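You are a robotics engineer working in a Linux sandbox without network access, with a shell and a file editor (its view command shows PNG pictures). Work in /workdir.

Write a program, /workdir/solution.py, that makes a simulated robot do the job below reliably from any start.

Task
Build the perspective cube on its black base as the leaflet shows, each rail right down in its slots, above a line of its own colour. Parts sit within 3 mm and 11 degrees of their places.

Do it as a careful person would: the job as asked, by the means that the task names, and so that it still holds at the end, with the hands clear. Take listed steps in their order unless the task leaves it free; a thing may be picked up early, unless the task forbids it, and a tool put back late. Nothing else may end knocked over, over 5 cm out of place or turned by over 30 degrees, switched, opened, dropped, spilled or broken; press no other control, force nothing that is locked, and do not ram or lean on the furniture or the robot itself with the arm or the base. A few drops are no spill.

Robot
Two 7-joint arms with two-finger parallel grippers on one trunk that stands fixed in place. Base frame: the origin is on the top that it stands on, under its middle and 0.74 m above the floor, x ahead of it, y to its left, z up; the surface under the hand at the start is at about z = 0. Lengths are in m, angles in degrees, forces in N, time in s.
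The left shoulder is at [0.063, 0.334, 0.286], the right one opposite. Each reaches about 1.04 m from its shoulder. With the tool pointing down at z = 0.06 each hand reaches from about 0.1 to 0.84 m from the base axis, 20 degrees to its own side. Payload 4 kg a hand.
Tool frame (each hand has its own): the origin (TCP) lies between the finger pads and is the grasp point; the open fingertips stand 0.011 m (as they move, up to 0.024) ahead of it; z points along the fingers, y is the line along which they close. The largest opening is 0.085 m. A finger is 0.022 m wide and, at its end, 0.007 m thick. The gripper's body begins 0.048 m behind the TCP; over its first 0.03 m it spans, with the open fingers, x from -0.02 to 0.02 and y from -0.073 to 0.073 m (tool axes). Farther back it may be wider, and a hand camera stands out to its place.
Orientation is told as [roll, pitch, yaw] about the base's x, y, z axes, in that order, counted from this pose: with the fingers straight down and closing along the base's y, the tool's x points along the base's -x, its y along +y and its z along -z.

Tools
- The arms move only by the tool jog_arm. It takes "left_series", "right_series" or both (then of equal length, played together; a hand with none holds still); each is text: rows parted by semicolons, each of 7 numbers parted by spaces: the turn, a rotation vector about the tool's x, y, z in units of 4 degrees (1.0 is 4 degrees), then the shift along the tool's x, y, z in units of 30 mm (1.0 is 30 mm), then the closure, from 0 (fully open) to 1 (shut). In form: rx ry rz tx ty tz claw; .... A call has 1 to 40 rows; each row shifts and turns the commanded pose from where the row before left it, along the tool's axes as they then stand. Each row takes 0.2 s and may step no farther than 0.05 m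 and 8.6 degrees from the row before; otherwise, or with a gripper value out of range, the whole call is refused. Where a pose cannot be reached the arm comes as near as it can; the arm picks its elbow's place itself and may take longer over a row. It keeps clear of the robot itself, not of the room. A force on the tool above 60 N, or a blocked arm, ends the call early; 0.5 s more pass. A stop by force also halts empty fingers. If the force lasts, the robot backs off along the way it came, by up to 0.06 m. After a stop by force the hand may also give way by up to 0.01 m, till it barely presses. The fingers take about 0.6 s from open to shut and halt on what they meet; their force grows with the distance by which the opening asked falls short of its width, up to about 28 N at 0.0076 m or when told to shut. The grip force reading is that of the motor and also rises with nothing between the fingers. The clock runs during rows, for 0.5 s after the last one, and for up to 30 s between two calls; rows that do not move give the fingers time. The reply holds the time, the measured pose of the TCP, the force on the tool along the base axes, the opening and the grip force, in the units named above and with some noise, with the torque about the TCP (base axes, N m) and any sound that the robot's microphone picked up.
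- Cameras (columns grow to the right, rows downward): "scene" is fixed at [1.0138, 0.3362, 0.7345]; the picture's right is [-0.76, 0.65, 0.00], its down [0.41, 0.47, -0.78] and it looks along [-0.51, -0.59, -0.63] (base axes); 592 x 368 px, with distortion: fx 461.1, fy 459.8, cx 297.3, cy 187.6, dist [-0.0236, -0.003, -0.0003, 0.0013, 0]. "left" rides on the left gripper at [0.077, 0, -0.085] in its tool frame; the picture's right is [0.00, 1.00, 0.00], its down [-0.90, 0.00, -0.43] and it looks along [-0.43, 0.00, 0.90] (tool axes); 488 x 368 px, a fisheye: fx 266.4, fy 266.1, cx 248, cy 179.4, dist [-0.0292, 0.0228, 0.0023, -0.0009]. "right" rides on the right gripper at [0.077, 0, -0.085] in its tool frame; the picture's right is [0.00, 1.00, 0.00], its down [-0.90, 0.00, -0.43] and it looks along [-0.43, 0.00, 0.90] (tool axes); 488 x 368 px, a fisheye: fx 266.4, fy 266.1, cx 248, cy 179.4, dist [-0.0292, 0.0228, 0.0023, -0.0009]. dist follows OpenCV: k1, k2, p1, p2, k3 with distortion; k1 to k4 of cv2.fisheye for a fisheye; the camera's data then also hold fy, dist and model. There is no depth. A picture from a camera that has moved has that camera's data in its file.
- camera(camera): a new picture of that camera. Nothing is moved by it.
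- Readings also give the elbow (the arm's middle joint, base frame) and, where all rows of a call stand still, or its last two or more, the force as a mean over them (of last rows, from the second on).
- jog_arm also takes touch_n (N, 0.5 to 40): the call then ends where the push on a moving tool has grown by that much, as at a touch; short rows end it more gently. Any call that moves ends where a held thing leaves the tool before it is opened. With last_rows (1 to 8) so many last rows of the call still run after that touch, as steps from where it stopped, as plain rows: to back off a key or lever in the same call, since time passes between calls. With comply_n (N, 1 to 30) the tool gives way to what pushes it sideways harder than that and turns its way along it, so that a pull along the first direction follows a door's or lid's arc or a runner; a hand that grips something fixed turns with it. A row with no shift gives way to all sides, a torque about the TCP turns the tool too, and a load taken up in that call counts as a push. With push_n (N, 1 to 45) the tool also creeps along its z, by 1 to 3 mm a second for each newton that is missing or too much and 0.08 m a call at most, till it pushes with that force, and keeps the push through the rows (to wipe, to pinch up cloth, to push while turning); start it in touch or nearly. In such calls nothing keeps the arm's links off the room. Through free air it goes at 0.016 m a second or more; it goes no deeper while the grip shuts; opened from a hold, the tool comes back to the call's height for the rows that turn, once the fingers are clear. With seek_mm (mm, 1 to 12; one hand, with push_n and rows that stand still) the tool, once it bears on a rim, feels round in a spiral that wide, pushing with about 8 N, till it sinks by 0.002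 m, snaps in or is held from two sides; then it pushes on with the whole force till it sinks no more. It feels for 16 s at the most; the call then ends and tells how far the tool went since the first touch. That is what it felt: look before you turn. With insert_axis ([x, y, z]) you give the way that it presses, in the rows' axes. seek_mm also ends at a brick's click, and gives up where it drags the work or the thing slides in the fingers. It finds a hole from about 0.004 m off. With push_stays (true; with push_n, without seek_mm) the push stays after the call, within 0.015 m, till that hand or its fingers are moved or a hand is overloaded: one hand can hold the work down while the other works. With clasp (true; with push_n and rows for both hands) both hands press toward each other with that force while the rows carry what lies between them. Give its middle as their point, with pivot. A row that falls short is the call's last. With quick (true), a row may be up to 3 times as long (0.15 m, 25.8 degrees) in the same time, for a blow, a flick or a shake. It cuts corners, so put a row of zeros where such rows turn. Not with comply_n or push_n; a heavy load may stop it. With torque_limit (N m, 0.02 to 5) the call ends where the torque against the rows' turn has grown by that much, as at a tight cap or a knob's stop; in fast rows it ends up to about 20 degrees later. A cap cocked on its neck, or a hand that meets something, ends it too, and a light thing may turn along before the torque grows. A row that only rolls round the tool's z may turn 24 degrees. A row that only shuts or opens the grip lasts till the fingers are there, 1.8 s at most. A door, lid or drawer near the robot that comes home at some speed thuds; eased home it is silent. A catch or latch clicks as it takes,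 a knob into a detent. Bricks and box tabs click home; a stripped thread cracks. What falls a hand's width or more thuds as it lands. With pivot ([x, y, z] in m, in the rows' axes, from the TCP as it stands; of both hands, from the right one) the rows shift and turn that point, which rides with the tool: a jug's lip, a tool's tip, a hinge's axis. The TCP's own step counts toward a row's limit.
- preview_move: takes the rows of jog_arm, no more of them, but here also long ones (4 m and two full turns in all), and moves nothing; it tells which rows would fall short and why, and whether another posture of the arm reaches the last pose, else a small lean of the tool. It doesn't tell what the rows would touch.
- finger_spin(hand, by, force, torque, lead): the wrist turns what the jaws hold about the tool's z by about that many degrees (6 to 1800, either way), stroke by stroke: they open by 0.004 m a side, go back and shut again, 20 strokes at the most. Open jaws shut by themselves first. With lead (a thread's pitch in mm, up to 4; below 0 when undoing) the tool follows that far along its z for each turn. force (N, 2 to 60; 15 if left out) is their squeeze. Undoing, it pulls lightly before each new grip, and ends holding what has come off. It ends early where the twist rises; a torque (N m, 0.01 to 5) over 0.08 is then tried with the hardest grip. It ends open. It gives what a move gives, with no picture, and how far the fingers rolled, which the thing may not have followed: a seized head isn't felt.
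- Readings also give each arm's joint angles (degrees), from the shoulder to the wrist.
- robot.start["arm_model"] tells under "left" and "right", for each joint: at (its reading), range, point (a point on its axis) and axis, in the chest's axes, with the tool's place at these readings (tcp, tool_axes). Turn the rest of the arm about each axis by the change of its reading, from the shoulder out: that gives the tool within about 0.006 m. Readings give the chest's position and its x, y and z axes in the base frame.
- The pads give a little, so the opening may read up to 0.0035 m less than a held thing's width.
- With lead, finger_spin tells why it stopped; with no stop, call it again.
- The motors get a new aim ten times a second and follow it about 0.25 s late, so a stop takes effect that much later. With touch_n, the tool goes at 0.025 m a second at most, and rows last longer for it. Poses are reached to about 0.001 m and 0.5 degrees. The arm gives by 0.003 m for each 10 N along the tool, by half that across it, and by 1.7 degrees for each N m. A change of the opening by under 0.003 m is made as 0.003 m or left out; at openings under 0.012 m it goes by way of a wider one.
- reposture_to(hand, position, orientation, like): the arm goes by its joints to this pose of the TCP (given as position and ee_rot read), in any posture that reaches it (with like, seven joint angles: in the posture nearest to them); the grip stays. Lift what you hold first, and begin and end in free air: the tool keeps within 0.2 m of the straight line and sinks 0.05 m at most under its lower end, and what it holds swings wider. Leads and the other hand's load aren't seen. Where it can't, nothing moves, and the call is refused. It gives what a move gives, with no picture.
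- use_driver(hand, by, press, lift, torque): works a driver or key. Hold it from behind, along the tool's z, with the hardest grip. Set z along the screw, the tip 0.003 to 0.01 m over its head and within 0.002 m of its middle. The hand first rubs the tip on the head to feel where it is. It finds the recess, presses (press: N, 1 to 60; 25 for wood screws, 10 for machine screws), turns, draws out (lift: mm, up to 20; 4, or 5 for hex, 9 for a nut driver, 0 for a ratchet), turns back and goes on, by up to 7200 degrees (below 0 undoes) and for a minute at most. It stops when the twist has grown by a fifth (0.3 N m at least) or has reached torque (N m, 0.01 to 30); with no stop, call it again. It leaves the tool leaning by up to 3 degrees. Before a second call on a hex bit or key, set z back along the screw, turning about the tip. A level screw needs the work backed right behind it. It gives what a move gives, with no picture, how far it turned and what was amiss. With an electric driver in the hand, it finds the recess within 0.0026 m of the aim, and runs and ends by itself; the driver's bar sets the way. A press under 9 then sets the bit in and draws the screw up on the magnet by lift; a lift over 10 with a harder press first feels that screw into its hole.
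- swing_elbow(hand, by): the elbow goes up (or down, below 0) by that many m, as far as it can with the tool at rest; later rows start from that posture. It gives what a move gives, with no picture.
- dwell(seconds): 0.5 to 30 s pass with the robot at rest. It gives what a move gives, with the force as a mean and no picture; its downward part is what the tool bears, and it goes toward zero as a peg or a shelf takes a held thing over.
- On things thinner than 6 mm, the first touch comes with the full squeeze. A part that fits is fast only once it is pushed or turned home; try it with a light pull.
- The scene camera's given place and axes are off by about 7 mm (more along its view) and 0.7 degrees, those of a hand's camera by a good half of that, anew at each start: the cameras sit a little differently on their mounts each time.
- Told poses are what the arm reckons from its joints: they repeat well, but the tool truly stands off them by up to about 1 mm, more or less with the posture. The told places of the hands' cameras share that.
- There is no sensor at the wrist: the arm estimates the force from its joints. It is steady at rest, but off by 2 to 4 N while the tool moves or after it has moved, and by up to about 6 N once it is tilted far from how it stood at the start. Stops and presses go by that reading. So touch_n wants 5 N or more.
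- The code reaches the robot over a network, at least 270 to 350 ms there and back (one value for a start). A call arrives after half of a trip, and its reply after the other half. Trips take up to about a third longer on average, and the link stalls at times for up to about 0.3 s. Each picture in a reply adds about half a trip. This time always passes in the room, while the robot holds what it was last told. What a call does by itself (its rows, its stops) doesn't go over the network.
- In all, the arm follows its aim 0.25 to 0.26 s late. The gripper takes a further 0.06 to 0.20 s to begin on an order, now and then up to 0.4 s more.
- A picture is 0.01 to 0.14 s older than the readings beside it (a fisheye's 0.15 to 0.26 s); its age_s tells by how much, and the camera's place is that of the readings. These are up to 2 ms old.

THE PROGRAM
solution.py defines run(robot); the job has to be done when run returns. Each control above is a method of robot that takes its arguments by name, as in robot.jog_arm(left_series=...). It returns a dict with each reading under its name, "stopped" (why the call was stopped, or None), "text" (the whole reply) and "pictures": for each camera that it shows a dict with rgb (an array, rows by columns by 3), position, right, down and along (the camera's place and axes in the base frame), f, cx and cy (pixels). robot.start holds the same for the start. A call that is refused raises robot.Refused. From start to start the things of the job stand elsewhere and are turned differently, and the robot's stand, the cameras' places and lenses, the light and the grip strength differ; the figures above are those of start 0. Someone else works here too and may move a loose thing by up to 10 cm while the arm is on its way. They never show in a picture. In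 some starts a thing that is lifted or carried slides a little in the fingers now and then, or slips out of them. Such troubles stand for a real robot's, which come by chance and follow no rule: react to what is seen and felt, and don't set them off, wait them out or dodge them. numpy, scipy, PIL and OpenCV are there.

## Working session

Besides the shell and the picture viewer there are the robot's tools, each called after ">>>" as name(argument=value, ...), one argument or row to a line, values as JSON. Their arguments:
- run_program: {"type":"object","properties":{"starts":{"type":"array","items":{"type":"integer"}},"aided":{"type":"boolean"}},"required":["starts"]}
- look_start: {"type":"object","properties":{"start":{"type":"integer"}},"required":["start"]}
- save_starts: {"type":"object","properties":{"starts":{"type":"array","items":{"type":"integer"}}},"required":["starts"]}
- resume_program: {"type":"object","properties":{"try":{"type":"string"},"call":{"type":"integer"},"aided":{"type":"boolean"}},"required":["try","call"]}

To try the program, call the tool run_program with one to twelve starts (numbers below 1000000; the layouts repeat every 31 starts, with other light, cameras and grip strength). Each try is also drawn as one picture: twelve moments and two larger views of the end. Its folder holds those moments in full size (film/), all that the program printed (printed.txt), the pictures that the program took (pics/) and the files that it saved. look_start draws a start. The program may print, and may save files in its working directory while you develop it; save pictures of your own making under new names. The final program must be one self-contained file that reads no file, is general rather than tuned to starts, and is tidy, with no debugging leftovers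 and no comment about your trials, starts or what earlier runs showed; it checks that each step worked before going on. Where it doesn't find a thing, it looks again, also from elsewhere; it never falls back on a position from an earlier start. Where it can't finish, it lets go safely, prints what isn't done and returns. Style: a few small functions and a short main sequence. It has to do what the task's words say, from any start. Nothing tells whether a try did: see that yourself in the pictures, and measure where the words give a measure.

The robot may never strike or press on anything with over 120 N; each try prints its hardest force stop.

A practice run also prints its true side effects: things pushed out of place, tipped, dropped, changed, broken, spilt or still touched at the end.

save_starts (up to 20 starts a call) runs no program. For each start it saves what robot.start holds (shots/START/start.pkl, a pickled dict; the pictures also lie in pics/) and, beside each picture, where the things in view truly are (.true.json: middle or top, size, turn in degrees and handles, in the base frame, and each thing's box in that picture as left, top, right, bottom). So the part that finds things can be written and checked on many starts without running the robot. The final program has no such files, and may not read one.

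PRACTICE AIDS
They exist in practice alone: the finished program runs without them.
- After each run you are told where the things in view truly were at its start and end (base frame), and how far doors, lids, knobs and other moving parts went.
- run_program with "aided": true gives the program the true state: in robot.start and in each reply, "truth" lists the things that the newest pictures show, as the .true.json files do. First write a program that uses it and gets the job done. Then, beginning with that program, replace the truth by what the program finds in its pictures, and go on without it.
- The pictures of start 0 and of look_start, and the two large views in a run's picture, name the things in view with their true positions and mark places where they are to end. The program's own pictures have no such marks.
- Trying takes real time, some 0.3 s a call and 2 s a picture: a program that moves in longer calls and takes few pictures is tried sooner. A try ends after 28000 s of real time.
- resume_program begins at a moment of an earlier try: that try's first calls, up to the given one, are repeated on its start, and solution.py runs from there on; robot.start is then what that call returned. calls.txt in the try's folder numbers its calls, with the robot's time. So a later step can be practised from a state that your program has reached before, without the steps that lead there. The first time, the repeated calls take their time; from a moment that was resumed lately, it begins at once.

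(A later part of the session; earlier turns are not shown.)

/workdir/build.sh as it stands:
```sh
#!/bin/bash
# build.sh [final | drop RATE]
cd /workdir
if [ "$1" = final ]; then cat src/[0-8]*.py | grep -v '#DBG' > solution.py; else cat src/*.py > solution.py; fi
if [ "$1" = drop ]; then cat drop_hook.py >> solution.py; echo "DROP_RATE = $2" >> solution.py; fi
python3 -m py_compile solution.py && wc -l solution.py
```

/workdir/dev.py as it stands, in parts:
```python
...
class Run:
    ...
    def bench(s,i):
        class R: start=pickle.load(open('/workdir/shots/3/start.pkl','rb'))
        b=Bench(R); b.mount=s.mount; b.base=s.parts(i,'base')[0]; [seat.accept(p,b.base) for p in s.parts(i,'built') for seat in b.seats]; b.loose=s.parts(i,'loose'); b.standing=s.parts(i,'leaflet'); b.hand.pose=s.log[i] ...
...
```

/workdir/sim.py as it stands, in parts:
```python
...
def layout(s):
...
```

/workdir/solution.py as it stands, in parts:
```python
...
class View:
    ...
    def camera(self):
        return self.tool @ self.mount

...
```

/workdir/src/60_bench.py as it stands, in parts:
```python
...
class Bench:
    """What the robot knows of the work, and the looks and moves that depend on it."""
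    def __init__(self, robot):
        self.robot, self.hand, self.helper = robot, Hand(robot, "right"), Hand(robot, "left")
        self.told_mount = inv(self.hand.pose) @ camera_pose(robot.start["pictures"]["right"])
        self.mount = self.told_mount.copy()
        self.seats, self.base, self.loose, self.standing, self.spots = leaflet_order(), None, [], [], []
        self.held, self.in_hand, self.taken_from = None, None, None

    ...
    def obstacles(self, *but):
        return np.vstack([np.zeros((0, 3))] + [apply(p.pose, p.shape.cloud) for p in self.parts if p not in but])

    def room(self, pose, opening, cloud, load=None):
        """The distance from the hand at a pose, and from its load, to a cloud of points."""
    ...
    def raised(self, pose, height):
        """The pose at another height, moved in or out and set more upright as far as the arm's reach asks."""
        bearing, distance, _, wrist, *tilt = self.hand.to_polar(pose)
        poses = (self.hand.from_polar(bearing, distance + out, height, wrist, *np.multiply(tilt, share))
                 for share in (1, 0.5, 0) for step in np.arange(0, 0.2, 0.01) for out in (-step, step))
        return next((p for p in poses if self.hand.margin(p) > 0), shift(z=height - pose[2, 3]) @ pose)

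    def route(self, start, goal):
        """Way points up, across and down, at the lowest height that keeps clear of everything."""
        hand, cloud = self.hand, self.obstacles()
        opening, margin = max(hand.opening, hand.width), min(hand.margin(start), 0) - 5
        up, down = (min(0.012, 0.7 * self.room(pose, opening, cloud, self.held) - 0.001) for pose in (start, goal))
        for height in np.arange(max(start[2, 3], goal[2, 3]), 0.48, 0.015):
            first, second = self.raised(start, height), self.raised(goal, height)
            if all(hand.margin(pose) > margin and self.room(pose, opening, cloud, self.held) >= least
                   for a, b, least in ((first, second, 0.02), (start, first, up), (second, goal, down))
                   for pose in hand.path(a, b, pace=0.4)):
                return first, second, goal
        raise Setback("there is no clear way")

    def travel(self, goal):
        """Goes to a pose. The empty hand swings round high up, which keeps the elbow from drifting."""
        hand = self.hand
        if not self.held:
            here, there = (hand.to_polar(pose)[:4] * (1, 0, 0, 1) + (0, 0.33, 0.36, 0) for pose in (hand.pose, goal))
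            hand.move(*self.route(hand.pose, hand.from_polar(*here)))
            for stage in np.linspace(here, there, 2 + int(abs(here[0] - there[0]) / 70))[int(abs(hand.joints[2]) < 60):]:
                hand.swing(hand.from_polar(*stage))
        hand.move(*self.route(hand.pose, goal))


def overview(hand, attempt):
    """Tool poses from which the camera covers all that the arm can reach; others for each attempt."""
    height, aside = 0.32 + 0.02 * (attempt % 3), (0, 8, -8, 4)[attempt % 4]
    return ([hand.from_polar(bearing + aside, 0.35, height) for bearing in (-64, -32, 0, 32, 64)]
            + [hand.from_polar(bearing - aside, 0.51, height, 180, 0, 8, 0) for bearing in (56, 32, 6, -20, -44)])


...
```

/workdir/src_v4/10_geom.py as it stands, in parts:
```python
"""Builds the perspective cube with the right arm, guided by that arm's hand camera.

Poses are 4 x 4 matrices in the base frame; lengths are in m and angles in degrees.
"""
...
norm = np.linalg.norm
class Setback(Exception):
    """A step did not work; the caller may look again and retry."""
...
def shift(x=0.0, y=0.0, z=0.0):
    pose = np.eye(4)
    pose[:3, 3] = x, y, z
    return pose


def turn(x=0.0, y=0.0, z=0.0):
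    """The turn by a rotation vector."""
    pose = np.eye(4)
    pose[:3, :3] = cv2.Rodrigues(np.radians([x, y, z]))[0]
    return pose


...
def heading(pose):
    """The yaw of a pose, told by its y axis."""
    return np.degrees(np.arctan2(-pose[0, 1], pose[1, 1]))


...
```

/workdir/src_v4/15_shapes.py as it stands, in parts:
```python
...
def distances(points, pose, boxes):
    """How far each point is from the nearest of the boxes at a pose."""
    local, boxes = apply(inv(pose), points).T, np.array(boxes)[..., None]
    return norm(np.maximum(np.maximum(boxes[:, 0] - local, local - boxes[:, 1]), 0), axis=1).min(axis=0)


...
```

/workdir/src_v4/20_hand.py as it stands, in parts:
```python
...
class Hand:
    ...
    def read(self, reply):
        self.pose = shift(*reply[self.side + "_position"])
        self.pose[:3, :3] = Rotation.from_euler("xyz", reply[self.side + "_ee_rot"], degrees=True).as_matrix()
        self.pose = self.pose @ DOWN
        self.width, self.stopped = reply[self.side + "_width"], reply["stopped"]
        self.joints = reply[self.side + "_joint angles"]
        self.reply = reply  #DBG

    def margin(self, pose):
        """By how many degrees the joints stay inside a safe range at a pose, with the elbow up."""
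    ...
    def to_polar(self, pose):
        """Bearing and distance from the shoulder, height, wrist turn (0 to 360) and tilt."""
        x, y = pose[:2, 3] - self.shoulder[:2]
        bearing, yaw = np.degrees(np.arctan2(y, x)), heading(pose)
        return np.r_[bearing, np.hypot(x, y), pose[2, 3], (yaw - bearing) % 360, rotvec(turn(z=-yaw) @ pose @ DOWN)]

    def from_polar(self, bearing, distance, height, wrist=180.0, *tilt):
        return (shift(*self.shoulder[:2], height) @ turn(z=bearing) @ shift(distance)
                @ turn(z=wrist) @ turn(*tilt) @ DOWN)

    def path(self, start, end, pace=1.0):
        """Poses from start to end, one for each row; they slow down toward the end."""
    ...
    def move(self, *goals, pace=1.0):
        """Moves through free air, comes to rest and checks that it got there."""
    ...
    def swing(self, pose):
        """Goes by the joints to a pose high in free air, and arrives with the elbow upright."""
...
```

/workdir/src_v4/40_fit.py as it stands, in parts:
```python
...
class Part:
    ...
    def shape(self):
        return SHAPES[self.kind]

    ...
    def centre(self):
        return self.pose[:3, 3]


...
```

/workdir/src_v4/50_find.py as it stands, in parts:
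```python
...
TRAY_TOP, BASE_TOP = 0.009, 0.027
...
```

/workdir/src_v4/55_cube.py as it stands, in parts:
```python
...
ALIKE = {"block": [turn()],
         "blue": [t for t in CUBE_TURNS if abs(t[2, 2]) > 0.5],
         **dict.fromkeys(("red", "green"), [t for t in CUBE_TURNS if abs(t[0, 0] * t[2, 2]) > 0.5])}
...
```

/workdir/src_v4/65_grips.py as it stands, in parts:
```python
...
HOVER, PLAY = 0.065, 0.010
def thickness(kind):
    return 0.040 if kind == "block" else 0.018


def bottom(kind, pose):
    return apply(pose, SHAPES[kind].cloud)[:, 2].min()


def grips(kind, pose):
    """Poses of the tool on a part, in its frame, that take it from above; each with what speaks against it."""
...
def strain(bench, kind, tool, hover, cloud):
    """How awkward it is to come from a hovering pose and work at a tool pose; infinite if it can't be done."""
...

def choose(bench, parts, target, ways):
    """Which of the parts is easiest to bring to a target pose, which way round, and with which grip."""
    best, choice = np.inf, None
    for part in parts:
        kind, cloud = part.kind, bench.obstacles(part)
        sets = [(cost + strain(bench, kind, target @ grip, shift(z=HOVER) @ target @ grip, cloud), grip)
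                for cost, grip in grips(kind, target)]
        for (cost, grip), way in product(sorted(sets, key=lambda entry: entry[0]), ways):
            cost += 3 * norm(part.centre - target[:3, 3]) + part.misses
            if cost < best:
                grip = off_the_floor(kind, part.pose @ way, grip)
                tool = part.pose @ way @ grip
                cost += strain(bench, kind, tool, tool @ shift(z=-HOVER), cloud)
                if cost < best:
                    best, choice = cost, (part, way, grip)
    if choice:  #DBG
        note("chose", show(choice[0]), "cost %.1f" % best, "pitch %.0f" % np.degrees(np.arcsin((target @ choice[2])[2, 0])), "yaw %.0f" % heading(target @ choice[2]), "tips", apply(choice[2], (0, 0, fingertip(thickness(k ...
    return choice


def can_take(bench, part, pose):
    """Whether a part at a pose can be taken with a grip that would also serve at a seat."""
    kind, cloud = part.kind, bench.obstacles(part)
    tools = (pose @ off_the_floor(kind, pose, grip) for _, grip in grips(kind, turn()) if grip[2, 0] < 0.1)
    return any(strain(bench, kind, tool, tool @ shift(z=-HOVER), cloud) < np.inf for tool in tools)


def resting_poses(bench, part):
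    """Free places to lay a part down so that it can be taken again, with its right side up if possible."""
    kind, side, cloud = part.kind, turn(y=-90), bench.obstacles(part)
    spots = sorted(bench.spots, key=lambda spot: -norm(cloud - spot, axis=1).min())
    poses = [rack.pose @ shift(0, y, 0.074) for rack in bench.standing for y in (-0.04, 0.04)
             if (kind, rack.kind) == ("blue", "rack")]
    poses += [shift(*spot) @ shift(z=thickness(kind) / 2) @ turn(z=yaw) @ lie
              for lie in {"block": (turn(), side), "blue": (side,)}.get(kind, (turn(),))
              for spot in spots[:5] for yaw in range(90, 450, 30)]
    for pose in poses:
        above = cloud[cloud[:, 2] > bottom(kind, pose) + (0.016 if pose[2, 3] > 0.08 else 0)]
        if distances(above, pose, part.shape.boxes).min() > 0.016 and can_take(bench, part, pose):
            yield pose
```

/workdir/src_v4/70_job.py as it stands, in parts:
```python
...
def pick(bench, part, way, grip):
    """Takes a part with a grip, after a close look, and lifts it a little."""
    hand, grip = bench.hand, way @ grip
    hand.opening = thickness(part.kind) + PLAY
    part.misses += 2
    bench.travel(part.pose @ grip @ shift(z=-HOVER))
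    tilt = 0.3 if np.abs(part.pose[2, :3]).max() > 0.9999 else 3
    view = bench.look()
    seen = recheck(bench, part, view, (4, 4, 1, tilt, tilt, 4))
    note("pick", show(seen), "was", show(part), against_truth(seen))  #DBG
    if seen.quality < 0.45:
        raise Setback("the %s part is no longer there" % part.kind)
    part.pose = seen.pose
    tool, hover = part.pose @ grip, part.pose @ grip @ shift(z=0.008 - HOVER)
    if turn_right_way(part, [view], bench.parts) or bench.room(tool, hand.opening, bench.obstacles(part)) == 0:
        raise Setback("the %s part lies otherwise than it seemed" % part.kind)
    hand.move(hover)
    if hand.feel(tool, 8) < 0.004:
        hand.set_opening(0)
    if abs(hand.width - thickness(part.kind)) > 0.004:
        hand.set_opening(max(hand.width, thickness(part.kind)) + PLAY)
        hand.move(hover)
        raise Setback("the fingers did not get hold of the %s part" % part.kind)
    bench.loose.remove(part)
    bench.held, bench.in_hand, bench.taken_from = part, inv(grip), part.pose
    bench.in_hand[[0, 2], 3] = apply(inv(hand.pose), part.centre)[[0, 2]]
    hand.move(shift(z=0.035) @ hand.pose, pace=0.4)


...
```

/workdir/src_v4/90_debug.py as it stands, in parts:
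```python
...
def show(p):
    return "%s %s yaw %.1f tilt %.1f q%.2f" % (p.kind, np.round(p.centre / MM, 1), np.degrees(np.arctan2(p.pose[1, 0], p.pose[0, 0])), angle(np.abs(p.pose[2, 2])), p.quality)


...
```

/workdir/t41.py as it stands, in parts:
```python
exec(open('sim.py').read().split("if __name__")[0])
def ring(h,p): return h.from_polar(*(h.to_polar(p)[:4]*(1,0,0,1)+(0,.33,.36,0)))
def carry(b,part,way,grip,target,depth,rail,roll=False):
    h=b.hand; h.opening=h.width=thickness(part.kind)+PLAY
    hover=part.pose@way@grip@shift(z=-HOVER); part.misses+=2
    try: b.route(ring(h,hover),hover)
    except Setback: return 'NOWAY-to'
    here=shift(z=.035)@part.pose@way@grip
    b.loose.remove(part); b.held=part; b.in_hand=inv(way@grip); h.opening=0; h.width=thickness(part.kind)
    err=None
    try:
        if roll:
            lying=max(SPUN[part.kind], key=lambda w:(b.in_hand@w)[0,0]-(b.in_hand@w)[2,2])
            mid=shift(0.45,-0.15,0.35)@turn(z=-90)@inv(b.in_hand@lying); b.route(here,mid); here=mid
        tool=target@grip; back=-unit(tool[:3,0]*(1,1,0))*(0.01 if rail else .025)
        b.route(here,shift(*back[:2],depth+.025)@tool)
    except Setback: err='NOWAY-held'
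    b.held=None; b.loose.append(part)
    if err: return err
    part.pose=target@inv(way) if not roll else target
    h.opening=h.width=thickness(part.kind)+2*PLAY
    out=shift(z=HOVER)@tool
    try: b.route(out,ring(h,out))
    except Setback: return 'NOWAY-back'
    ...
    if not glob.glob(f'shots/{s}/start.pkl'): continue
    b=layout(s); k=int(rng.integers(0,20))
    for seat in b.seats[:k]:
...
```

```bash
cd /workdir && python3 - <<'E'
s=open('t41.py').read()
s=s.replace("b=layout(s); k=","b=layout(s); b.spots=[np.r_[p.centre[:2],TRAY_TOP] for p in b.loose if p.kind!='blue']; k=")
s=s.replace("def carry(","""import types
def why(b,start,goal):
    hand,cloud=b.hand,b.obstacles(); opening=max(hand.opening,hand.width)
    print('   WHY',hand.to_polar(start),round(hand.margin(start)),hand.to_polar(goal),round(hand.margin(goal)),[round(1000*b.room(p,opening,cloud,b.held)) for p in (start,goal)])
    for height in np.arange(max(start[2,3],goal[2,3]),0.48,0.03):
        first,second=b.raised(start,height),b.raised(goal,height)
        print('     %.2f'%height,hand.to_polar(first)[[1,5]],hand.to_polar(second)[[1,5]],[(round(min(hand.margin(p) for p in hand.path(a,c,pace=.4))),round(1000*min(b.room(p,opening,cloud,b.held) for p in hand.path(a,c,pace=.4)))) for a,c in ((start,first),(first,second),(second,goal))])
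real_route=Bench.route
def route(b,s,g):
    try: return real_route(b,s,g)
    except Setback:
        why(b,s,g); raise
Bench.route=route
def carry(""",1)
open('t41.py','w').write(s)
E
(OMP_NUM_THREADS=1 timeout 550 python3 t41.py 1 200 > a.txt 2>&1 &) ; OMP_NUM_THREADS=1 timeout 550 python3 t41.py 2 200 > b.txt 2>&1; sleep 5; cat a.txt b.txt | grep -v '^   ' | sed 's/.*\] \[/[/; s/ [0-9]*s$//' | sort | uniq -c | sort -rn; cat a.txt b.txt | grep '^   \|NOWAY' | cut -c1-170
```

```text
    168 ['SEATED']
    108 ['moved', 'SEATED']
     68 ['movedR', 'SEATED']
     16 ['moved', 'moved', 'SEATED']
     11 ['DRAG']
      3 ['moved', 'NOWAY-back']
      2 ['NOWAY-back']
      1 ['movedR', 'moved', 'moved', 'moved', 'moved', 'moved']
      1 ['moved', 'NOWAY-held']
      1 ['NOWAY-held']
   WHY [ 40.84   0.2    0.07 232.89  -0.   -20.    -0.  ] 12 [  1.33   0.25   0.29  88.67   0.   -20.     0.  ] 35 [25, 24]
     0.29 [  0.2 -20. ] [  0.25 -20.  ] [(13, 10), (23, 24), (35, 24)]
     0.32 [  0.2 -20. ] [  0.25 -20.  ] [(12, 10), (18, 50), (30, 24)]
     0.35 [  0.2 -20. ] [  0.25 -20.  ] [(14, 10), (12, 50), (26, 24)]
     0.38 [  0.2 -20. ] [  0.25 -20.  ] [(10, 10), (6, 50), (20, 24)]
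     0.41 [  0.2 -20. ] [  0.25 -20.  ] [(4, 10), (1, 50), (14, 24)]
     0.44 [  0.2 -10. ] [  0.25 -20.  ] [(4, 8), (-1, 50), (10, 24)]
     0.47 [  0.24 -10.  ] [  0.25 -20.  ] [(0, 13), (-6, 50), (4, 24)]
13 top red rail 2 red [ 211.2 -227.4   18. ] yaw 93.7 tilt 0.0 rel [-179.   90.] ['NOWAY-held'] 2s
   WHY [ -9.4    0.41   0.3    9.4    0.   -35.     0.  ] 6 [-9.4   0.33  0.36  9.4  -0.   -0.   -0.  ] -16 [42, 50]
     0.36 [  0.39 -35.  ] [ 0.33 -0.  ] [(0, 50), (-16, 50), (-16, 50)]
     0.39 [  0.34 -35.  ] [ 0.33 -0.  ] [(0, 50), (-16, 50), (-16, 50)]
     0.42 [  0.31 -35.  ] [ 0.33 -0.  ] [(0, 45), (-16, 50), (-16, 50)]
     0.45 [  0.29 -35.  ] [ 0.33 -0.  ] [(0, 45), (-16, 50), (-16, 50)]
29 top block 2 block [190.5  88.8  29. ] yaw -105.1 tilt 90.0 rel [-199.  406.] ['NOWAY-back'] 1s
   WHY [ 18.87   0.32   0.3  341.13   0.   -35.     0.  ] 21 [ 18.87   0.33   0.36 341.13  -0.    -0.    -0.  ] -6 [42, 50]
     0.36 [  0.32 -35.  ] [ 0.33 -0.  ] [(26, 50), (-6, 50), (-6, 50)]
     0.39 [  0.32 -35.  ] [ 0.33 -0.  ] [(23, 50), (-6, 50), (-6, 50)]
     0.42 [  0.32 -35.  ] [ 0.33 -0.  ] [(21, 45), (-6, 50), (-6, 50)]
     0.45 [  0.32 -35.  ] [ 0.33 -0.  ] [(18, 50), (-6, 50), (-6, 50)]
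10 top block 3 block [ 288.9 -291.4   47. ] yaw -176.6 tilt 90.0 rel [-1. 26.] ['moved', 'NOWAY-back'] 11s
   WHY [ 14.38   0.42   0.3  345.62   0.   -40.     0.  ] 16 [ 14.38   0.33   0.36 345.62  -0.    -0.    -0.  ] -11 [41, 50]
     0.36 [  0.42 -40.  ] [ 0.33 -0.  ] [(19, 50), (-11, 50), (-11, 50)]
     0.39 [  0.42 -40.  ] [ 0.33 -0.  ] [(15, 50), (-11, 50), (-11, 50)]
     0.42 [  0.42 -40.  ] [ 0.33 -0.  ] [(12, 46), (-11, 50), (-11, 50)]
     0.45 [  0.42 -40.  ] [ 0.33 -0.  ] [(9, 50), (-11, 50), (-11, 50)]
2 top block 3 block [581.3  98.   29. ] yaw 27.9 tilt 90.0 rel [191. 415.] ['moved', 'NOWAY-back'] 11s
   WHY [ 36.08   0.67   0.08  83.92   0.   -45.    -0.  ] 22 [ 34.54   0.64   0.08 235.46   0.    45.    -0.  ] 33 [50, 46]
     0.08 [  0.67 -45.  ] [ 0.64 45.  ] [(22, 50), (-20, 46), (33, 46)]
     0.11 [  0.67 -45.  ] [ 0.64 45.  ] [(21, 50), (-24, 50), (33, 46)]
     0.14 [  0.67 -45.  ] [ 0.64 45.  ] [(20, 50), (-24, 50), (33, 46)]
     0.17 [  0.67 -45.  ] [ 0.64 45.  ] [(18, 50), (-24, 50), (33, 46)]
     0.20 [  0.67 -45.  ] [ 0.64 45.  ] [(16, 50), (-24, 50), (33, 46)]
     0.23 [  0.67 -45.  ] [ 0.64 45.  ] [(13, 50), (-24, 50), (33, 46)]
     0.26 [  0.67 -45.  ] [ 0.64 45.  ] [(9, 50), (-24, 50), (33, 46)]
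     0.29 [  0.67 -45.  ] [ 0.64 45.  ] [(3, 50), (-24, 50), (33, 46)]
     0.32 [  0.66 -45.  ] [ 0.64 45.  ] [(2, 50), (-24, 50), (33, 46)]
     0.35 [  0.65 -45.  ] [ 0.64 45.  ] [(0, 50), (-24, 50), (33, 46)]
     0.38 [  0.63 -45.  ] [ 0.64 45.  ] [(3, 50), (-24, 50), (33, 46)]
     0.41 [  0.61 -45.  ] [ 0.64 45.  ] [(1, 50), (-24, 50), (33, 46)]
     0.44 [  0.58 -45.  ] [ 0.64 45.  ] [(0, 50), (-26, 50), (28, 46)]
     0.47 [  0.53 -45.  ] [ 0.64 45.  ] [(0, 50), (-29, 50), (20, 46)]
29 bottom block 3 block [170.9  78.5  29. ] yaw 152.8 tilt 0.0 rel [-219.  395.] ['moved', 'NOWAY-held'] 12s
   WHY [ 14.47   0.41   0.3  345.53   0.   -40.     0.  ] 17 [ 14.47   0.33   0.36 345.53   0.    -0.     0.  ] -11 [41, 50]
     0.36 [  0.41 -40.  ] [ 0.33 -0.  ] [(20, 50), (-11, 50), (-11, 50)]
     0.39 [  0.41 -40.  ] [ 0.33 -0.  ] [(16, 50), (-11, 50), (-11, 50)]
     0.42 [  0.41 -40.  ] [ 0.33 -0.  ] [(12, 46), (-11, 50), (-11, 50)]
     0.45 [  0.41 -40.  ] [ 0.33 -0.  ] [(10, 50), (-11, 50), (-11, 50)]
14 top block 3 block [ 415.8 -724.3   29. ] yaw -52.6 tilt 90.0 rel [  26. -407.] ['NOWAY-back'] 1s
   WHY [ 14.46   0.41   0.3  345.54   0.   -40.     0.  ] 17 [ 14.46   0.33   0.36 345.54  -0.    -0.    -0.  ] -11 [41, 50]
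     0.36 [  0.41 -40.  ] [ 0.33 -0.  ] [(20, 50), (-11, 50), (-11, 50)]
     0.39 [  0.41 -40.  ] [ 0.33 -0.  ] [(16, 50), (-11, 50), (-11, 50)]
     0.42 [  0.41 -40.  ] [ 0.33 -0.  ] [(12, 46), (-11, 50), (-11, 50)]
     0.45 [  0.41 -40.  ] [ 0.33 -0.  ] [(10, 50), (-11, 50), (-11, 50)]
8 top block 3 block [ 203.9 -228.2   29. ] yaw 70.7 tilt 90.0 rel [-186.   89.] ['moved', 'NOWAY-back'] 14s
```

```bash
cd /workdir && cat a.txt b.txt | grep "DRAG\|'moved', 'moved', 'moved'" | cut -c1-170; python3 - <<'E'
p='src/60_bench.py'; s=open(p).read()
old=s[s.index('    def route('):s.index('def overview(')]
new='''    def route(self, start, goal):
        """Way points up, across and down, at the lowest height that keeps well clear of everything, or clear enough."""
        hand, cloud = self.hand, self.obstacles()
        opening, margin = max(hand.opening, hand.width), min(hand.margin(start), 0)
        up, down = (min(0.012, 0.7 * self.room(pose, opening, cloud, self.held) - 0.001) for pose in (start, goal))
        heights = np.arange(max(start[2, 3], goal[2, 3]), 0.48, 0.015)
        for (slack, share), height in product(((5, 1), (5, 0.5), (25, 1), (25, 0.5)), heights):
            first, second = self.raised(start, height), self.raised(goal, height)
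            if all(hand.margin(pose) > margin - slack and self.room(pose, opening, cloud, self.held) >= share * least
                   for a, b, least in ((first, second, 0.02), (start, first, up), (second, goal, down))
                   for pose in hand.path(a, b, pace=0.4)):
                return first, second, goal
        raise Setback("there is no clear way")

    def travel(self, goal):
        """Goes to a pose. The empty hand swings round high up, which keeps the elbow from drifting."""
        hand = self.hand
        if not self.held:
            here, there = (np.clip(hand.to_polar(pose)[:4], (-180, 0.33, 0.36, 30), (180, 0.33, 0.36, 330))
                           for pose in (hand.pose, goal))
            hand.move(*self.route(hand.pose, hand.from_polar(*here)))
            for stage in np.linspace(here, there, 2 + int(abs(here[0] - there[0]) / 70))[int(abs(hand.joints[2]) < 60):]:
                hand.swing(hand.from_polar(*stage))
        hand.move(*self.route(hand.pose, goal))


'''
s=s.replace(old,new); open(p,'w').write(s)
s=open('t41.py').read()
s=s.replace("(h.to_polar(p)[:4]*(1,0,0,1)+(0,.33,.36,0))","np.clip(h.to_polar(p)[:4],(-180,.33,.36,30),(180,.33,.36,330))")
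open('t41.py','w').write(s)
E
```

```text
1 post 2 blue [ 410.6 -496.    18. ] yaw -83.3 tilt 90.0 rel [  71. -229.] ['DRAG'] 1s
13 bottom block 3 block [ 246.9 -594.4   29. ] yaw -76.7 tilt 90.0 rel [-143. -277.] ['DRAG'] 24s
9 bottom red rail 2 red [229.6 -54.4  18. ] yaw -116.9 tilt 90.0 rel [-160.  263.] ['DRAG'] 23s
7 post 1 blue [495.  126.1  18. ] yaw 15.3 tilt 90.0 rel [205. 443.] ['DRAG'] 1s
21 top block 4 block [ 118.7 -366.1   29. ] yaw -50.5 tilt 0.0 rel [-171.  -49.] ['DRAG'] 14s
7 bottom red rail 1 red [  88.  -333.6   18. ] yaw 67.0 tilt 0.0 rel [-202.  -17.] ['DRAG'] 16s
10 bottom green rail 1 green [ 128.1 -388.4   18. ] yaw 107.4 tilt 90.0 rel [-162.  -71.] ['DRAG'] 16s
25 top green rail 1 green [ 289.6 -349.5   36. ] yaw 13.1 tilt 0.0 rel [ -0. -32.] ['DRAG'] 40s
18 top block 4 block [ 361.4 -235.    47. ] yaw -115.7 tilt 0.0 rel [21. 32.] ['DRAG'] 13s
15 bottom red rail 2 red [ 410.9 -647.7   18. ] yaw 1.7 tilt 90.0 rel [ 121. -331.] ['movedR', 'moved', 'moved', 'moved', 'moved', 'moved'] 2s
23 post 1 blue [ 198.1 -310.6   18. ] yaw 136.9 tilt 90.0 rel [-192.    6.] ['DRAG'] 5s
28 bottom red rail 2 red [ 250.5 -105.5   18. ] yaw -87.5 tilt 90.0 rel [-140.  211.] ['DRAG'] 30s
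```

```bash
cd /workdir && cat > t42.py <<'E'
exec(open('sim.py').read().split("if __name__")[0])
b=layout(15); print(b.base.centre); b.spots=[np.r_[p.centre[:2],TRAY_TOP] for p in b.loose if p.kind!='blue']
for seat in b.seats[:7]:
    c=[p for p in b.loose if p.kind==seat.kind]; p=c[0]; b.loose.remove(p); p.pose=seat.pose(b.base); seat.part=p
seat=b.seats[7]; b.loose=[p for p in b.loose if p.kind!='red']
part=Part('red',shift(.41,-.647,.018)@turn(z=1.7)@turn(x=90)); b.loose.append(part)
tg=seat.pose(b.base); cloud=b.obstacles(part)
print([(round(np.degrees(np.arcsin((tg@g)[2,0]))),round(heading(tg@g)),round(strain(b,'red',tg@g,shift(z=HOVER)@tg@g,cloud),1)) for c,g in grips('red',tg) if c==0])
for n,rest in zip(range(12),resting_poses(b,part)):
    old=part.pose; part.pose=rest; print(show(part),bool(choose(b,[part],tg,ALIKE['red']))); part.pose=old
E
OMP_NUM_THREADS=1 python3 t42.py
```

```text
[ 0.29 -0.32  0.03]
[(0, 90, inf), (-10, 90, inf), (-20, 90, inf), (-30, 90, inf), (-35, 90, inf), (-40, 90, inf), (-45, 90, inf), (10, 90, inf), (20, 90, inf), (30, 90, inf), (45, 90, inf), (60, 90, inf), (0, -90, inf), (-10, -90, inf), (-20, -90, inf), (-30, -90, inf), (-35, -90, np.float64(7.0)), (-40, -90, np.float64(8.3)), (-45, -90, inf), (10, -90, inf), (20, -90, inf), (30, -90, inf), (45, -90, inf), (60, -90, inf)]
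red [ 421. -660.   18.] yaw 90.0 tilt 0.0 q0.00 True
red [ 421. -660.   18.] yaw 120.0 tilt 0.0 q0.00 False
red [ 421. -660.   18.] yaw 150.0 tilt 0.0 q0.00 False
red [ 421. -660.   18.] yaw 180.0 tilt 0.0 q0.00 True
red [ 421. -660.   18.] yaw -150.0 tilt 0.0 q0.00 True
red [ 421. -660.   18.] yaw -120.0 tilt 0.0 q0.00 True
red [ 421. -660.   18.] yaw -90.0 tilt 0.0 q0.00 True
red [ 421. -660.   18.] yaw -60.0 tilt 0.0 q0.00 False
red [ 421. -660.   18.] yaw -30.0 tilt 0.0 q0.00 False
red [ 421. -660.   18.] yaw -0.0 tilt 0.0 q0.00 True
red [ 421. -660.   18.] yaw 30.0 tilt 0.0 q0.00 True
red [ 421. -660.   18.] yaw 60.0 tilt 0.0 q0.00 True
```

```bash
cd /workdir && python3 - <<'E'
p='src/65_grips.py'; s=open(p).read()
old=s[s.index('def resting_poses('):]
new='''def resting_poses(bench, part):
    """Free places to lay a part down so that it can be taken again, with its right side up if possible.

    Their order changes each time that the part is handled."""
    kind, side, cloud, handled = part.kind, turn(y=-90), bench.obstacles(part), part.misses // 2
    spots = np.roll(sorted(bench.spots, key=lambda spot: -norm(cloud - spot, axis=1).min())[:5], -handled, axis=0)
    poses = [rack.pose @ shift(0, y, 0.074) for rack in bench.standing for y in (-0.04, 0.04)
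             if (kind, rack.kind) == ("blue", "rack")]
    poses += [shift(*spot) @ shift(z=thickness(kind) / 2) @ turn(z=yaw + 90 * handled) @ lie
              for lie in {"block": (turn(), side), "blue": (side,)}.get(kind, (turn(),))
              for spot in spots for yaw in range(90, 450, 30)]
    for pose in poses:
        above = cloud[cloud[:, 2] > bottom(kind, pose) + (0.016 if pose[2, 3] > 0.08 else 0)]
        if distances(above, pose, part.shape.boxes).min() > 0.016 and can_take(bench, part, pose):
            yield pose
'''
s=s.replace(old,new); open(p,'w').write(s)
E
(OMP_NUM_THREADS=1 timeout 550 python3 t41.py 1 200 > a.txt 2>&1 &) ; OMP_NUM_THREADS=1 timeout 550 python3 t41.py 3 200 > b.txt 2>&1; sleep 5; cat a.txt b.txt | grep -v '^   ' | sed 's/.*\] \[/[/; s/ [0-9]*s$//' | sort | uniq -c | sort -rn; cat a.txt b.txt | grep "^   \|NOWAY\|'moved', 'moved', 'moved'" | cut -c1-170
```

```text
    102 ['SEATED']
     85 ['moved', 'SEATED']
     47 ['movedR', 'SEATED']
     18 ['moved', 'moved', 'SEATED']
     14 ['DRAG']
      2 ['moved', 'moved', 'moved', 'SEATED']
      1 ['movedR', 'moved', 'SEATED']
      1 ['NOWAY-to']
7 bottom block 4 block [134.6 109.1  29. ] yaw 74.3 tilt 90.0 rel [-155.  426.] ['moved', 'moved', 'moved', 'SEATED'] 13s
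17 bottom block 4 block [  86.5 -321.6   29. ] yaw -177.1 tilt 90.0 rel [-203.   -5.] ['moved', 'moved', 'moved', 'SEATED'] 16s
   WHY [ 39.15   0.33   0.36 101.18  -0.    -0.    -0.  ] 27 [ 39.15   0.37   0.09 101.18   0.   -45.    -0.  ] 42 [50, 8]
     0.36 [ 0.33 -0.  ] [  0.37 -45.  ] [(27, 50), (8, 50), (9, 0)]
     0.39 [ 0.33 -0.  ] [  0.37 -45.  ] [(21, 50), (4, 50), (4, 0)]
     0.42 [ 0.33 -0.  ] [  0.37 -22.5 ] [(16, 50), (8, 50), (10, 0)]
     0.45 [ 0.33 -0.  ] [  0.37 -22.5 ] [(10, 50), (3, 50), (4, 0)]
27 top block 4 block [303.1 -61.3  29. ] yaw -129.7 tilt 90.0 rel [ 13. 256.] ['NOWAY-to'] 2s
```

```bash
cd /workdir && python3 - <<'E'
p='src/65_grips.py'; s=open(p).read()
s=s.replace('''def choose(bench, parts, target, ways):''','''def staleness(bench, tool):
    """What speaks against taking hold at a tool pose where that was tried before."""
    tries = sum(norm((tool - other) * (1, 1, 1, 20)) < 0.3 for other in bench.tried)
    return 2 * tries if tries < 3 else np.inf


def choose(bench, parts, target, ways):''')
s=s.replace("cost += strain(bench, kind, tool, tool @ shift(z=-HOVER), cloud)\n","cost += strain(bench, kind, tool, tool @ shift(z=-HOVER), cloud) + staleness(bench, tool)\n")
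open(p,'w').write(s)
p='src/60_bench.py'; s=open(p).read()
s=s.replace("self.held, self.in_hand, self.taken_from = None, None, None","self.held, self.in_hand, self.taken_from, self.tried = None, None, None, []")
open(p,'w').write(s)
p='src/70_job.py'; s=open(p).read()
s=s.replace("    part.misses += 2\n","    part.misses += 2\n    bench.tried.append(part.pose @ grip)\n")
open(p,'w').write(s)
p='src/10_geom.py'; s=open(p).read()
s=s.replace('''"""Builds the perspective cube with the right arm, guided by that arm's hand camera.
''','''"""Builds the perspective cube with the right arm, guided by that arm's hand camera.

The left arm only helps to turn over a rail that has fallen on its side.''')
open(p,'w').write(s)
E
git status 2>/dev/null | head -1; ./build.sh final && head -8 solution.py && grep -n 'note(\|DBG\|keep(' solution.py; awk 'length>125' solution.py | wc -l; python3 -m pyflakes solution.py 2>&1 | head
```

```text
1181 solution.py
"""Builds the perspective cube with the right arm, guided by that arm's hand camera.

The left arm only helps to turn over a rail that has fallen on its side.
Poses are 4 x 4 matrices in the base frame; lengths are in m and angles in degrees.
"""
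from dataclasses import dataclass
from functools import cached_property
from itertools import combinations, product
13
python3.13: No module named pyflakes
```

>>> run_program(
  starts=[100,101,102,103],
)

```text
start 100: the program ran to its end; ended at 1110 s after 445 calls; force stops 0; side effects: none; picture: runs/019_start100/film.png
truly, at the start (base frame, m): corner block middle [0.468, -0.699, 0.029], turned 92.0 degrees; corner block middle [0.407, -0.66, 0.029], turned 2.0 degrees; corner block middle [0.275, -0.682, 0.029], turned 93.0 degrees; corner block middle [0.201, -0.697, 0.029], turned 146.0 degrees; corner block middle [0.435, 0.048, 0.029], turned -2.0 degrees; corner block middle [0.34, 0.063, 0.029], turned -107.0 degrees; corner block middle [0.275, 0.048, 0.029], turned -175.0 degrees; corner block middle [0.175, 0.06, 0.029], turned 134.0 degrees; red rail middle [0.445, -0.552, 0.018], turned -89.0 degrees; red rail middle [0.39, -0.552, 0.018], turned -92.0 degrees; red rail middle [0.335, -0.552, 0.018], turned -88.0 degrees; red rail middle [0.242, -0.547, 0.018], turned 96.0 degrees; green rail middle [0.445, -0.082, 0.018], turned -89.0 degrees; green rail middle [0.39, -0.082, 0.018], turned -92.0 degrees; green rail middle [0.335, -0.082, 0.018], turned -88.0 degrees; green rail middle [0.28, -0.082, 0.018], turned -91.0 degrees
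truly, at the end (base frame, m): corner block middle [0.207, -0.403, 0.217], turned 0.0 degrees; corner block middle [0.377, -0.403, 0.217], turned 90.0 degrees; corner block middle [0.376, -0.402, 0.047], turned 90.0 degrees; corner block middle [0.206, -0.232, 0.047], turned -90.0 degrees; corner block middle [0.376, -0.233, 0.047], turned 180.0 degrees; corner block middle [0.376, -0.233, 0.217], turned -180.0 degrees; corner block middle [0.207, -0.232, 0.217], turned -90.0 degrees; corner block middle [0.206, -0.402, 0.047], turned 0.0 degrees; red rail middle [0.376, -0.318, 0.047], turned 90.0 degrees; red rail middle [0.377, -0.317, 0.217], turned -90.0 degrees; red rail middle [0.206, -0.317, 0.047], turned 90.0 degrees; red rail middle [0.206, -0.319, 0.217], turned -90.0 degrees; green rail middle [0.291, -0.232, 0.047], turned 180.0 degrees; green rail middle [0.291, -0.403, 0.047], turned 180.0 degrees; green rail middle [0.292, -0.403, 0.217], turned 180.0 degrees; green rail middle [0.291, -0.233, 0.217], turned 0.0 degrees
Setback: the block part is no longer there
Not done: nothing

start 101: the program ran to its end; ended at 1171 s after 484 calls; force stops 0; side effects: none; picture: runs/019_start101/film.png
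truly, at the start (base frame, m): corner block middle [0.516, -0.69, 0.029], turned -19.0 degrees; corner block middle [0.455, -0.682, 0.029], turned 5.0 degrees; corner block middle [0.375, -0.682, 0.029], turned 93.0 degrees; corner block middle [0.241, -0.686, 0.029], turned -59.0 degrees; corner block middle [0.535, 0.048, 0.029], turned -2.0 degrees; corner block middle [0.455, 0.048, 0.029], turned -86.0 degrees; corner block middle [0.37, 0.032, 0.029], turned 22.0 degrees; corner block middle [0.228, 0.067, 0.026], turned 167.0 degrees; red rail middle [0.545, -0.552, 0.018], turned -89.0 degrees; red rail middle [0.49, -0.552, 0.018], turned -92.0 degrees; red rail middle [0.435, -0.552, 0.018], turned -88.0 degrees; red rail middle [0.38, -0.552, 0.018], turned -91.0 degrees; green rail middle [0.545, -0.082, 0.018], turned -89.0 degrees; green rail middle [0.49, -0.082, 0.018], turned -92.0 degrees; green rail middle [0.435, -0.082, 0.018], turned -88.0 degrees; green rail middle [0.38, -0.082, 0.018], turned -91.0 degrees
truly, at the end (base frame, m): corner block middle [0.475, -0.401, 0.217], turned 90.0 degrees; corner block middle [0.475, -0.402, 0.047], turned 90.0 degrees; corner block middle [0.305, -0.402, 0.047], turned 0.0 degrees; corner block middle [0.306, -0.402, 0.217], turned 0.0 degrees; corner block middle [0.475, -0.231, 0.217], turned -180.0 degrees; corner block middle [0.475, -0.232, 0.047], turned 180.0 degrees; corner block middle [0.306, -0.233, 0.047], turned -90.0 degrees; corner block middle [0.306, -0.233, 0.217], turned -90.0 degrees; red rail middle [0.305, -0.317, 0.047], turned -90.0 degrees; red rail middle [0.475, -0.317, 0.047], turned -90.0 degrees; red rail middle [0.475, -0.316, 0.217], turned 90.0 degrees; red rail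 middle [0.306, -0.318, 0.217], turned 90.0 degrees; green rail middle [0.391, -0.232, 0.047], turned -180.0 degrees; green rail middle [0.391, -0.232, 0.217], turned -180.0 degrees; green rail middle [0.391, -0.402, 0.047], turned 0.0 degrees; green rail middle [0.39, -0.402, 0.217], turned -180.0 degrees
Setback: the arm did not get there (stopped in row 5 (right hand): the held thing left the tool; the commanded pose is now the measured one)
Setback: the green part is no longer there
Not done: nothing

start 102: the program ran to its end; ended at 1023 s after 414 calls; force stops 0; side effects: none; picture: runs/019_start102/film.png
truly, at the start (base frame, m): corner block middle [0.552, -0.701, 0.029], turned 82.0 degrees; corner block middle [0.475, -0.682, 0.029], turned 153.0 degrees; corner block middle [0.411, -0.707, 0.029], turned -89.0 degrees; corner block middle [0.295, -0.682, 0.029], turned 174.0 degrees; corner block middle [0.575, 0.072, 0.029], turned -14.0 degrees; corner block middle [0.479, 0.051, 0.029], turned 59.0 degrees; corner block middle [0.352, 0.063, 0.029], turned 89.0 degrees; corner block middle [0.256, 0.053, 0.029], turned -108.0 degrees; red rail middle [0.545, -0.552, 0.018], turned -89.0 degrees; red rail middle [0.49, -0.552, 0.018], turned -92.0 degrees; red rail middle [0.435, -0.552, 0.018], turned -88.0 degrees; red rail middle [0.38, -0.552, 0.018], turned -91.0 degrees; green rail middle [0.545, -0.082, 0.018], turned -89.0 degrees; green rail middle [0.49, -0.082, 0.018], turned -92.0 degrees; green rail middle [0.435, -0.082, 0.018], turned -88.0 degrees; green rail middle [0.38, -0.082, 0.018], turned -91.0 degrees
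truly, at the end (base frame, m): corner block middle [0.475, -0.402, 0.047], turned 90.0 degrees; corner block middle [0.475, -0.403, 0.217], turned 90.0 degrees; corner block middle [0.305, -0.403, 0.217], turned 0.0 degrees; corner block middle [0.305, -0.402, 0.047], turned 0.0 degrees; corner block middle [0.476, -0.231, 0.217], turned 180.0 degrees; corner block middle [0.475, -0.232, 0.047], turned -180.0 degrees; corner block middle [0.305, -0.232, 0.217], turned -90.0 degrees; corner block middle [0.305, -0.232, 0.047], turned -91.0 degrees; red rail middle [0.476, -0.316, 0.217], turned 89.0 degrees; red rail middle [0.476, -0.317, 0.047], turned -90.0 degrees; red rail middle [0.305, -0.317, 0.047], turned 90.0 degrees; red rail middle [0.306, -0.318, 0.217], turned 90.0 degrees; green rail middle [0.391, -0.231, 0.217], turned -179.0 degrees; green rail middle [0.39, -0.232, 0.047], turned -180.0 degrees; green rail middle [0.391, -0.402, 0.047], turned 0.0 degrees; green rail middle [0.39, -0.403, 0.217], turned 0.0 degrees
Not done: nothing

start 103: the program ran to its end; ended at 1150 s after 469 calls; force stops 0; side effects: none; picture: runs/019_start103/film.png
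truly, at the start (base frame, m): corner block middle [0.435, -0.682, 0.029], turned -90.0 degrees; corner block middle [0.37, -0.678, 0.029], turned -154.0 degrees; corner block middle [0.281, -0.709, 0.029], turned 91.0 degrees; corner block middle [0.195, -0.682, 0.029], turned 174.0 degrees; corner block middle [0.435, 0.048, 0.029], turned -2.0 degrees; corner block middle [0.355, 0.048, 0.029], turned -86.0 degrees; corner block middle [0.279, 0.072, 0.029], turned 131.0 degrees; corner block middle [0.132, -0.084, 0.028], turned -138.0 degrees; red rail middle [0.445, -0.552, 0.018], turned -89.0 degrees; red rail middle [0.39, -0.552, 0.018], turned -92.0 degrees; red rail middle [0.335, -0.552, 0.018], turned -88.0 degrees; red rail middle [0.28, -0.552, 0.018], turned -91.0 degrees; green rail middle [0.445, -0.082, 0.018], turned -89.0 degrees; green rail middle [0.39, -0.082, 0.018], turned -92.0 degrees; green rail middle [0.335, -0.082, 0.018], turned -88.0 degrees; green rail middle [0.28, -0.082, 0.018], turned -91.0 degrees
truly, at the end (base frame, m): corner block middle [0.375, -0.403, 0.047], turned 90.0 degrees; corner block middle [0.205, -0.403, 0.047], turned 0.0 degrees; corner block middle [0.375, -0.404, 0.217], turned 90.0 degrees; corner block middle [0.205, -0.403, 0.217], turned 0.0 degrees; corner block middle [0.205, -0.232, 0.047], turned -90.0 degrees; corner block middle [0.375, -0.233, 0.047], turned 180.0 degrees; corner block middle [0.375, -0.233, 0.217], turned -180.0 degrees; corner block middle [0.205, -0.232, 0.217], turned -90.0 degrees; red rail middle [0.375, -0.318, 0.047], turned -90.0 degrees; red rail middle [0.375, -0.319, 0.217], turned -90.0 degrees; red rail middle [0.205, -0.317, 0.047], turned 90.0 degrees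; red rail middle [0.205, -0.318, 0.217], turned 90.0 degrees; green rail middle [0.29, -0.233, 0.217], turned 0.0 degrees; green rail middle [0.291, -0.403, 0.217], turned 0.0 degrees; green rail middle [0.29, -0.403, 0.047], turned 0.0 degrees; green rail middle [0.29, -0.233, 0.047], turned 0.0 degrees
Setback: the green part is no longer there
Not done: nothing
```

View /workdir/runs/019_start101/film.png

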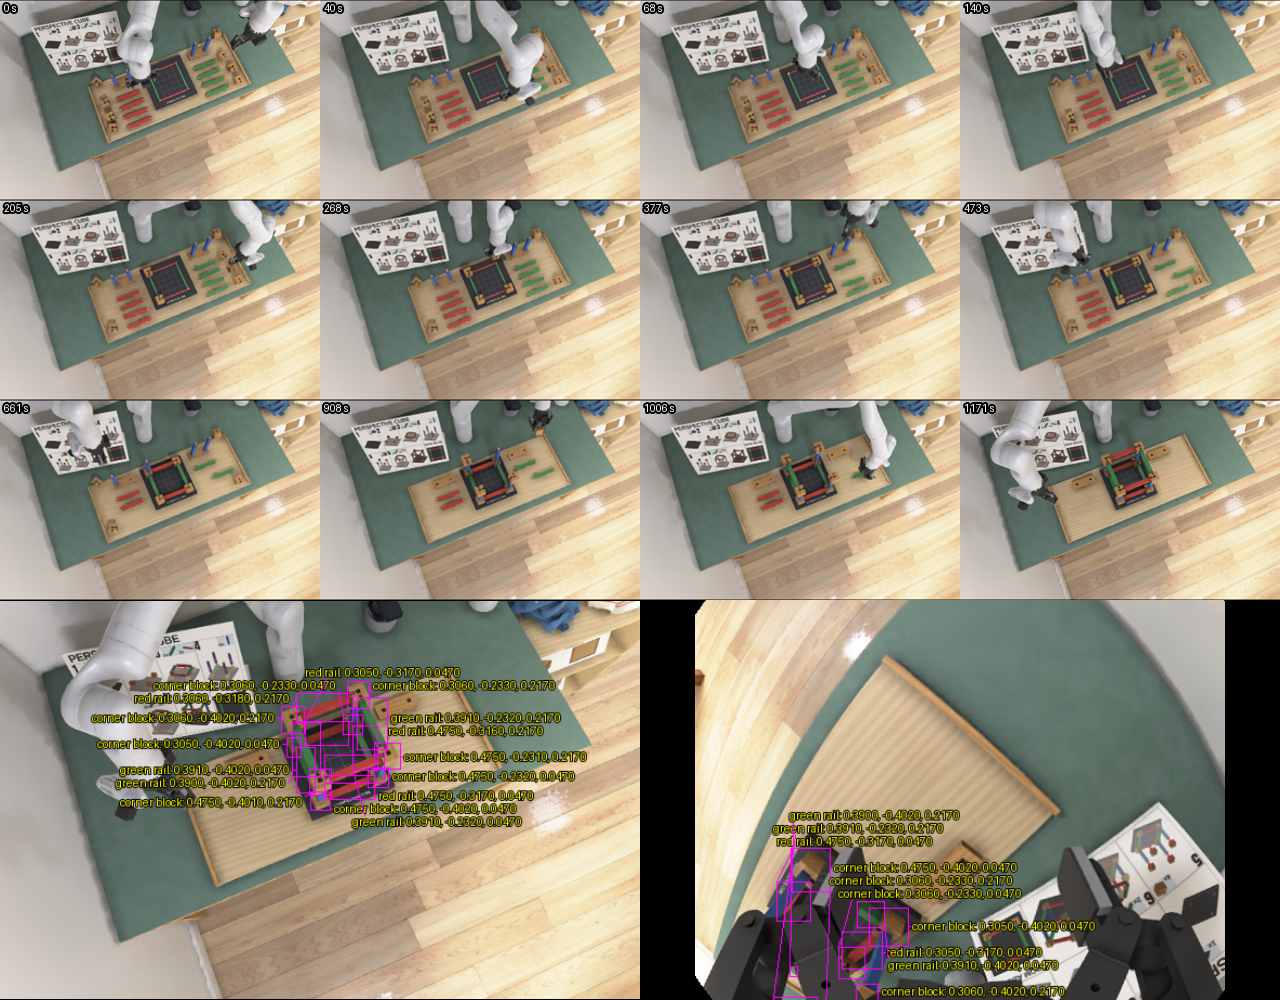

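```bash
cd /workdir && cp solution.py final_v1.py && ls runs/019_start101 runs/019_start101/film; grep -n 'left the' runs/019_start101/calls.txt | head
```

```text
runs/019_start101:
calls.txt
film
film.png
pics
printed.txt
solution.py

runs/019_start101/film:
00_0s.png
01_40s.png
02_68s.png
03_140s.png
04_205s.png
05_268s.png
06_377s.png
07_473s.png
08_661s.png
09_908s.png
10_1006s.png
11_1171s.png
```

```bash
cd /workdir; cat runs/019_start101/printed.txt; head -5 runs/019_start101/calls.txt | cut -c1-250; grep -n -i 'stop\|left' runs/019_start101/calls.txt | cut -c1-160 | head -20; ls runs/019_start101/pics | wc -l
```

```text
Setback: the arm did not get there (stopped in row 5 (right hand): the held thing left the tool; the commanded pose is now the measured one)
Setback: the green part is no longer there
Not done: nothing
1 3.9 s jog_arm
2 6.8 s jog_arm
3 15.0 s reposture_to
4 17.5 s jog_arm
5 18.9 s jog_arm
222
```

```bash
cd /workdir && ./build.sh && df -h /workdir | tail -1
```

```text
1265 solution.py
/dev/vda        252G  2.3G   79G   3% /
```

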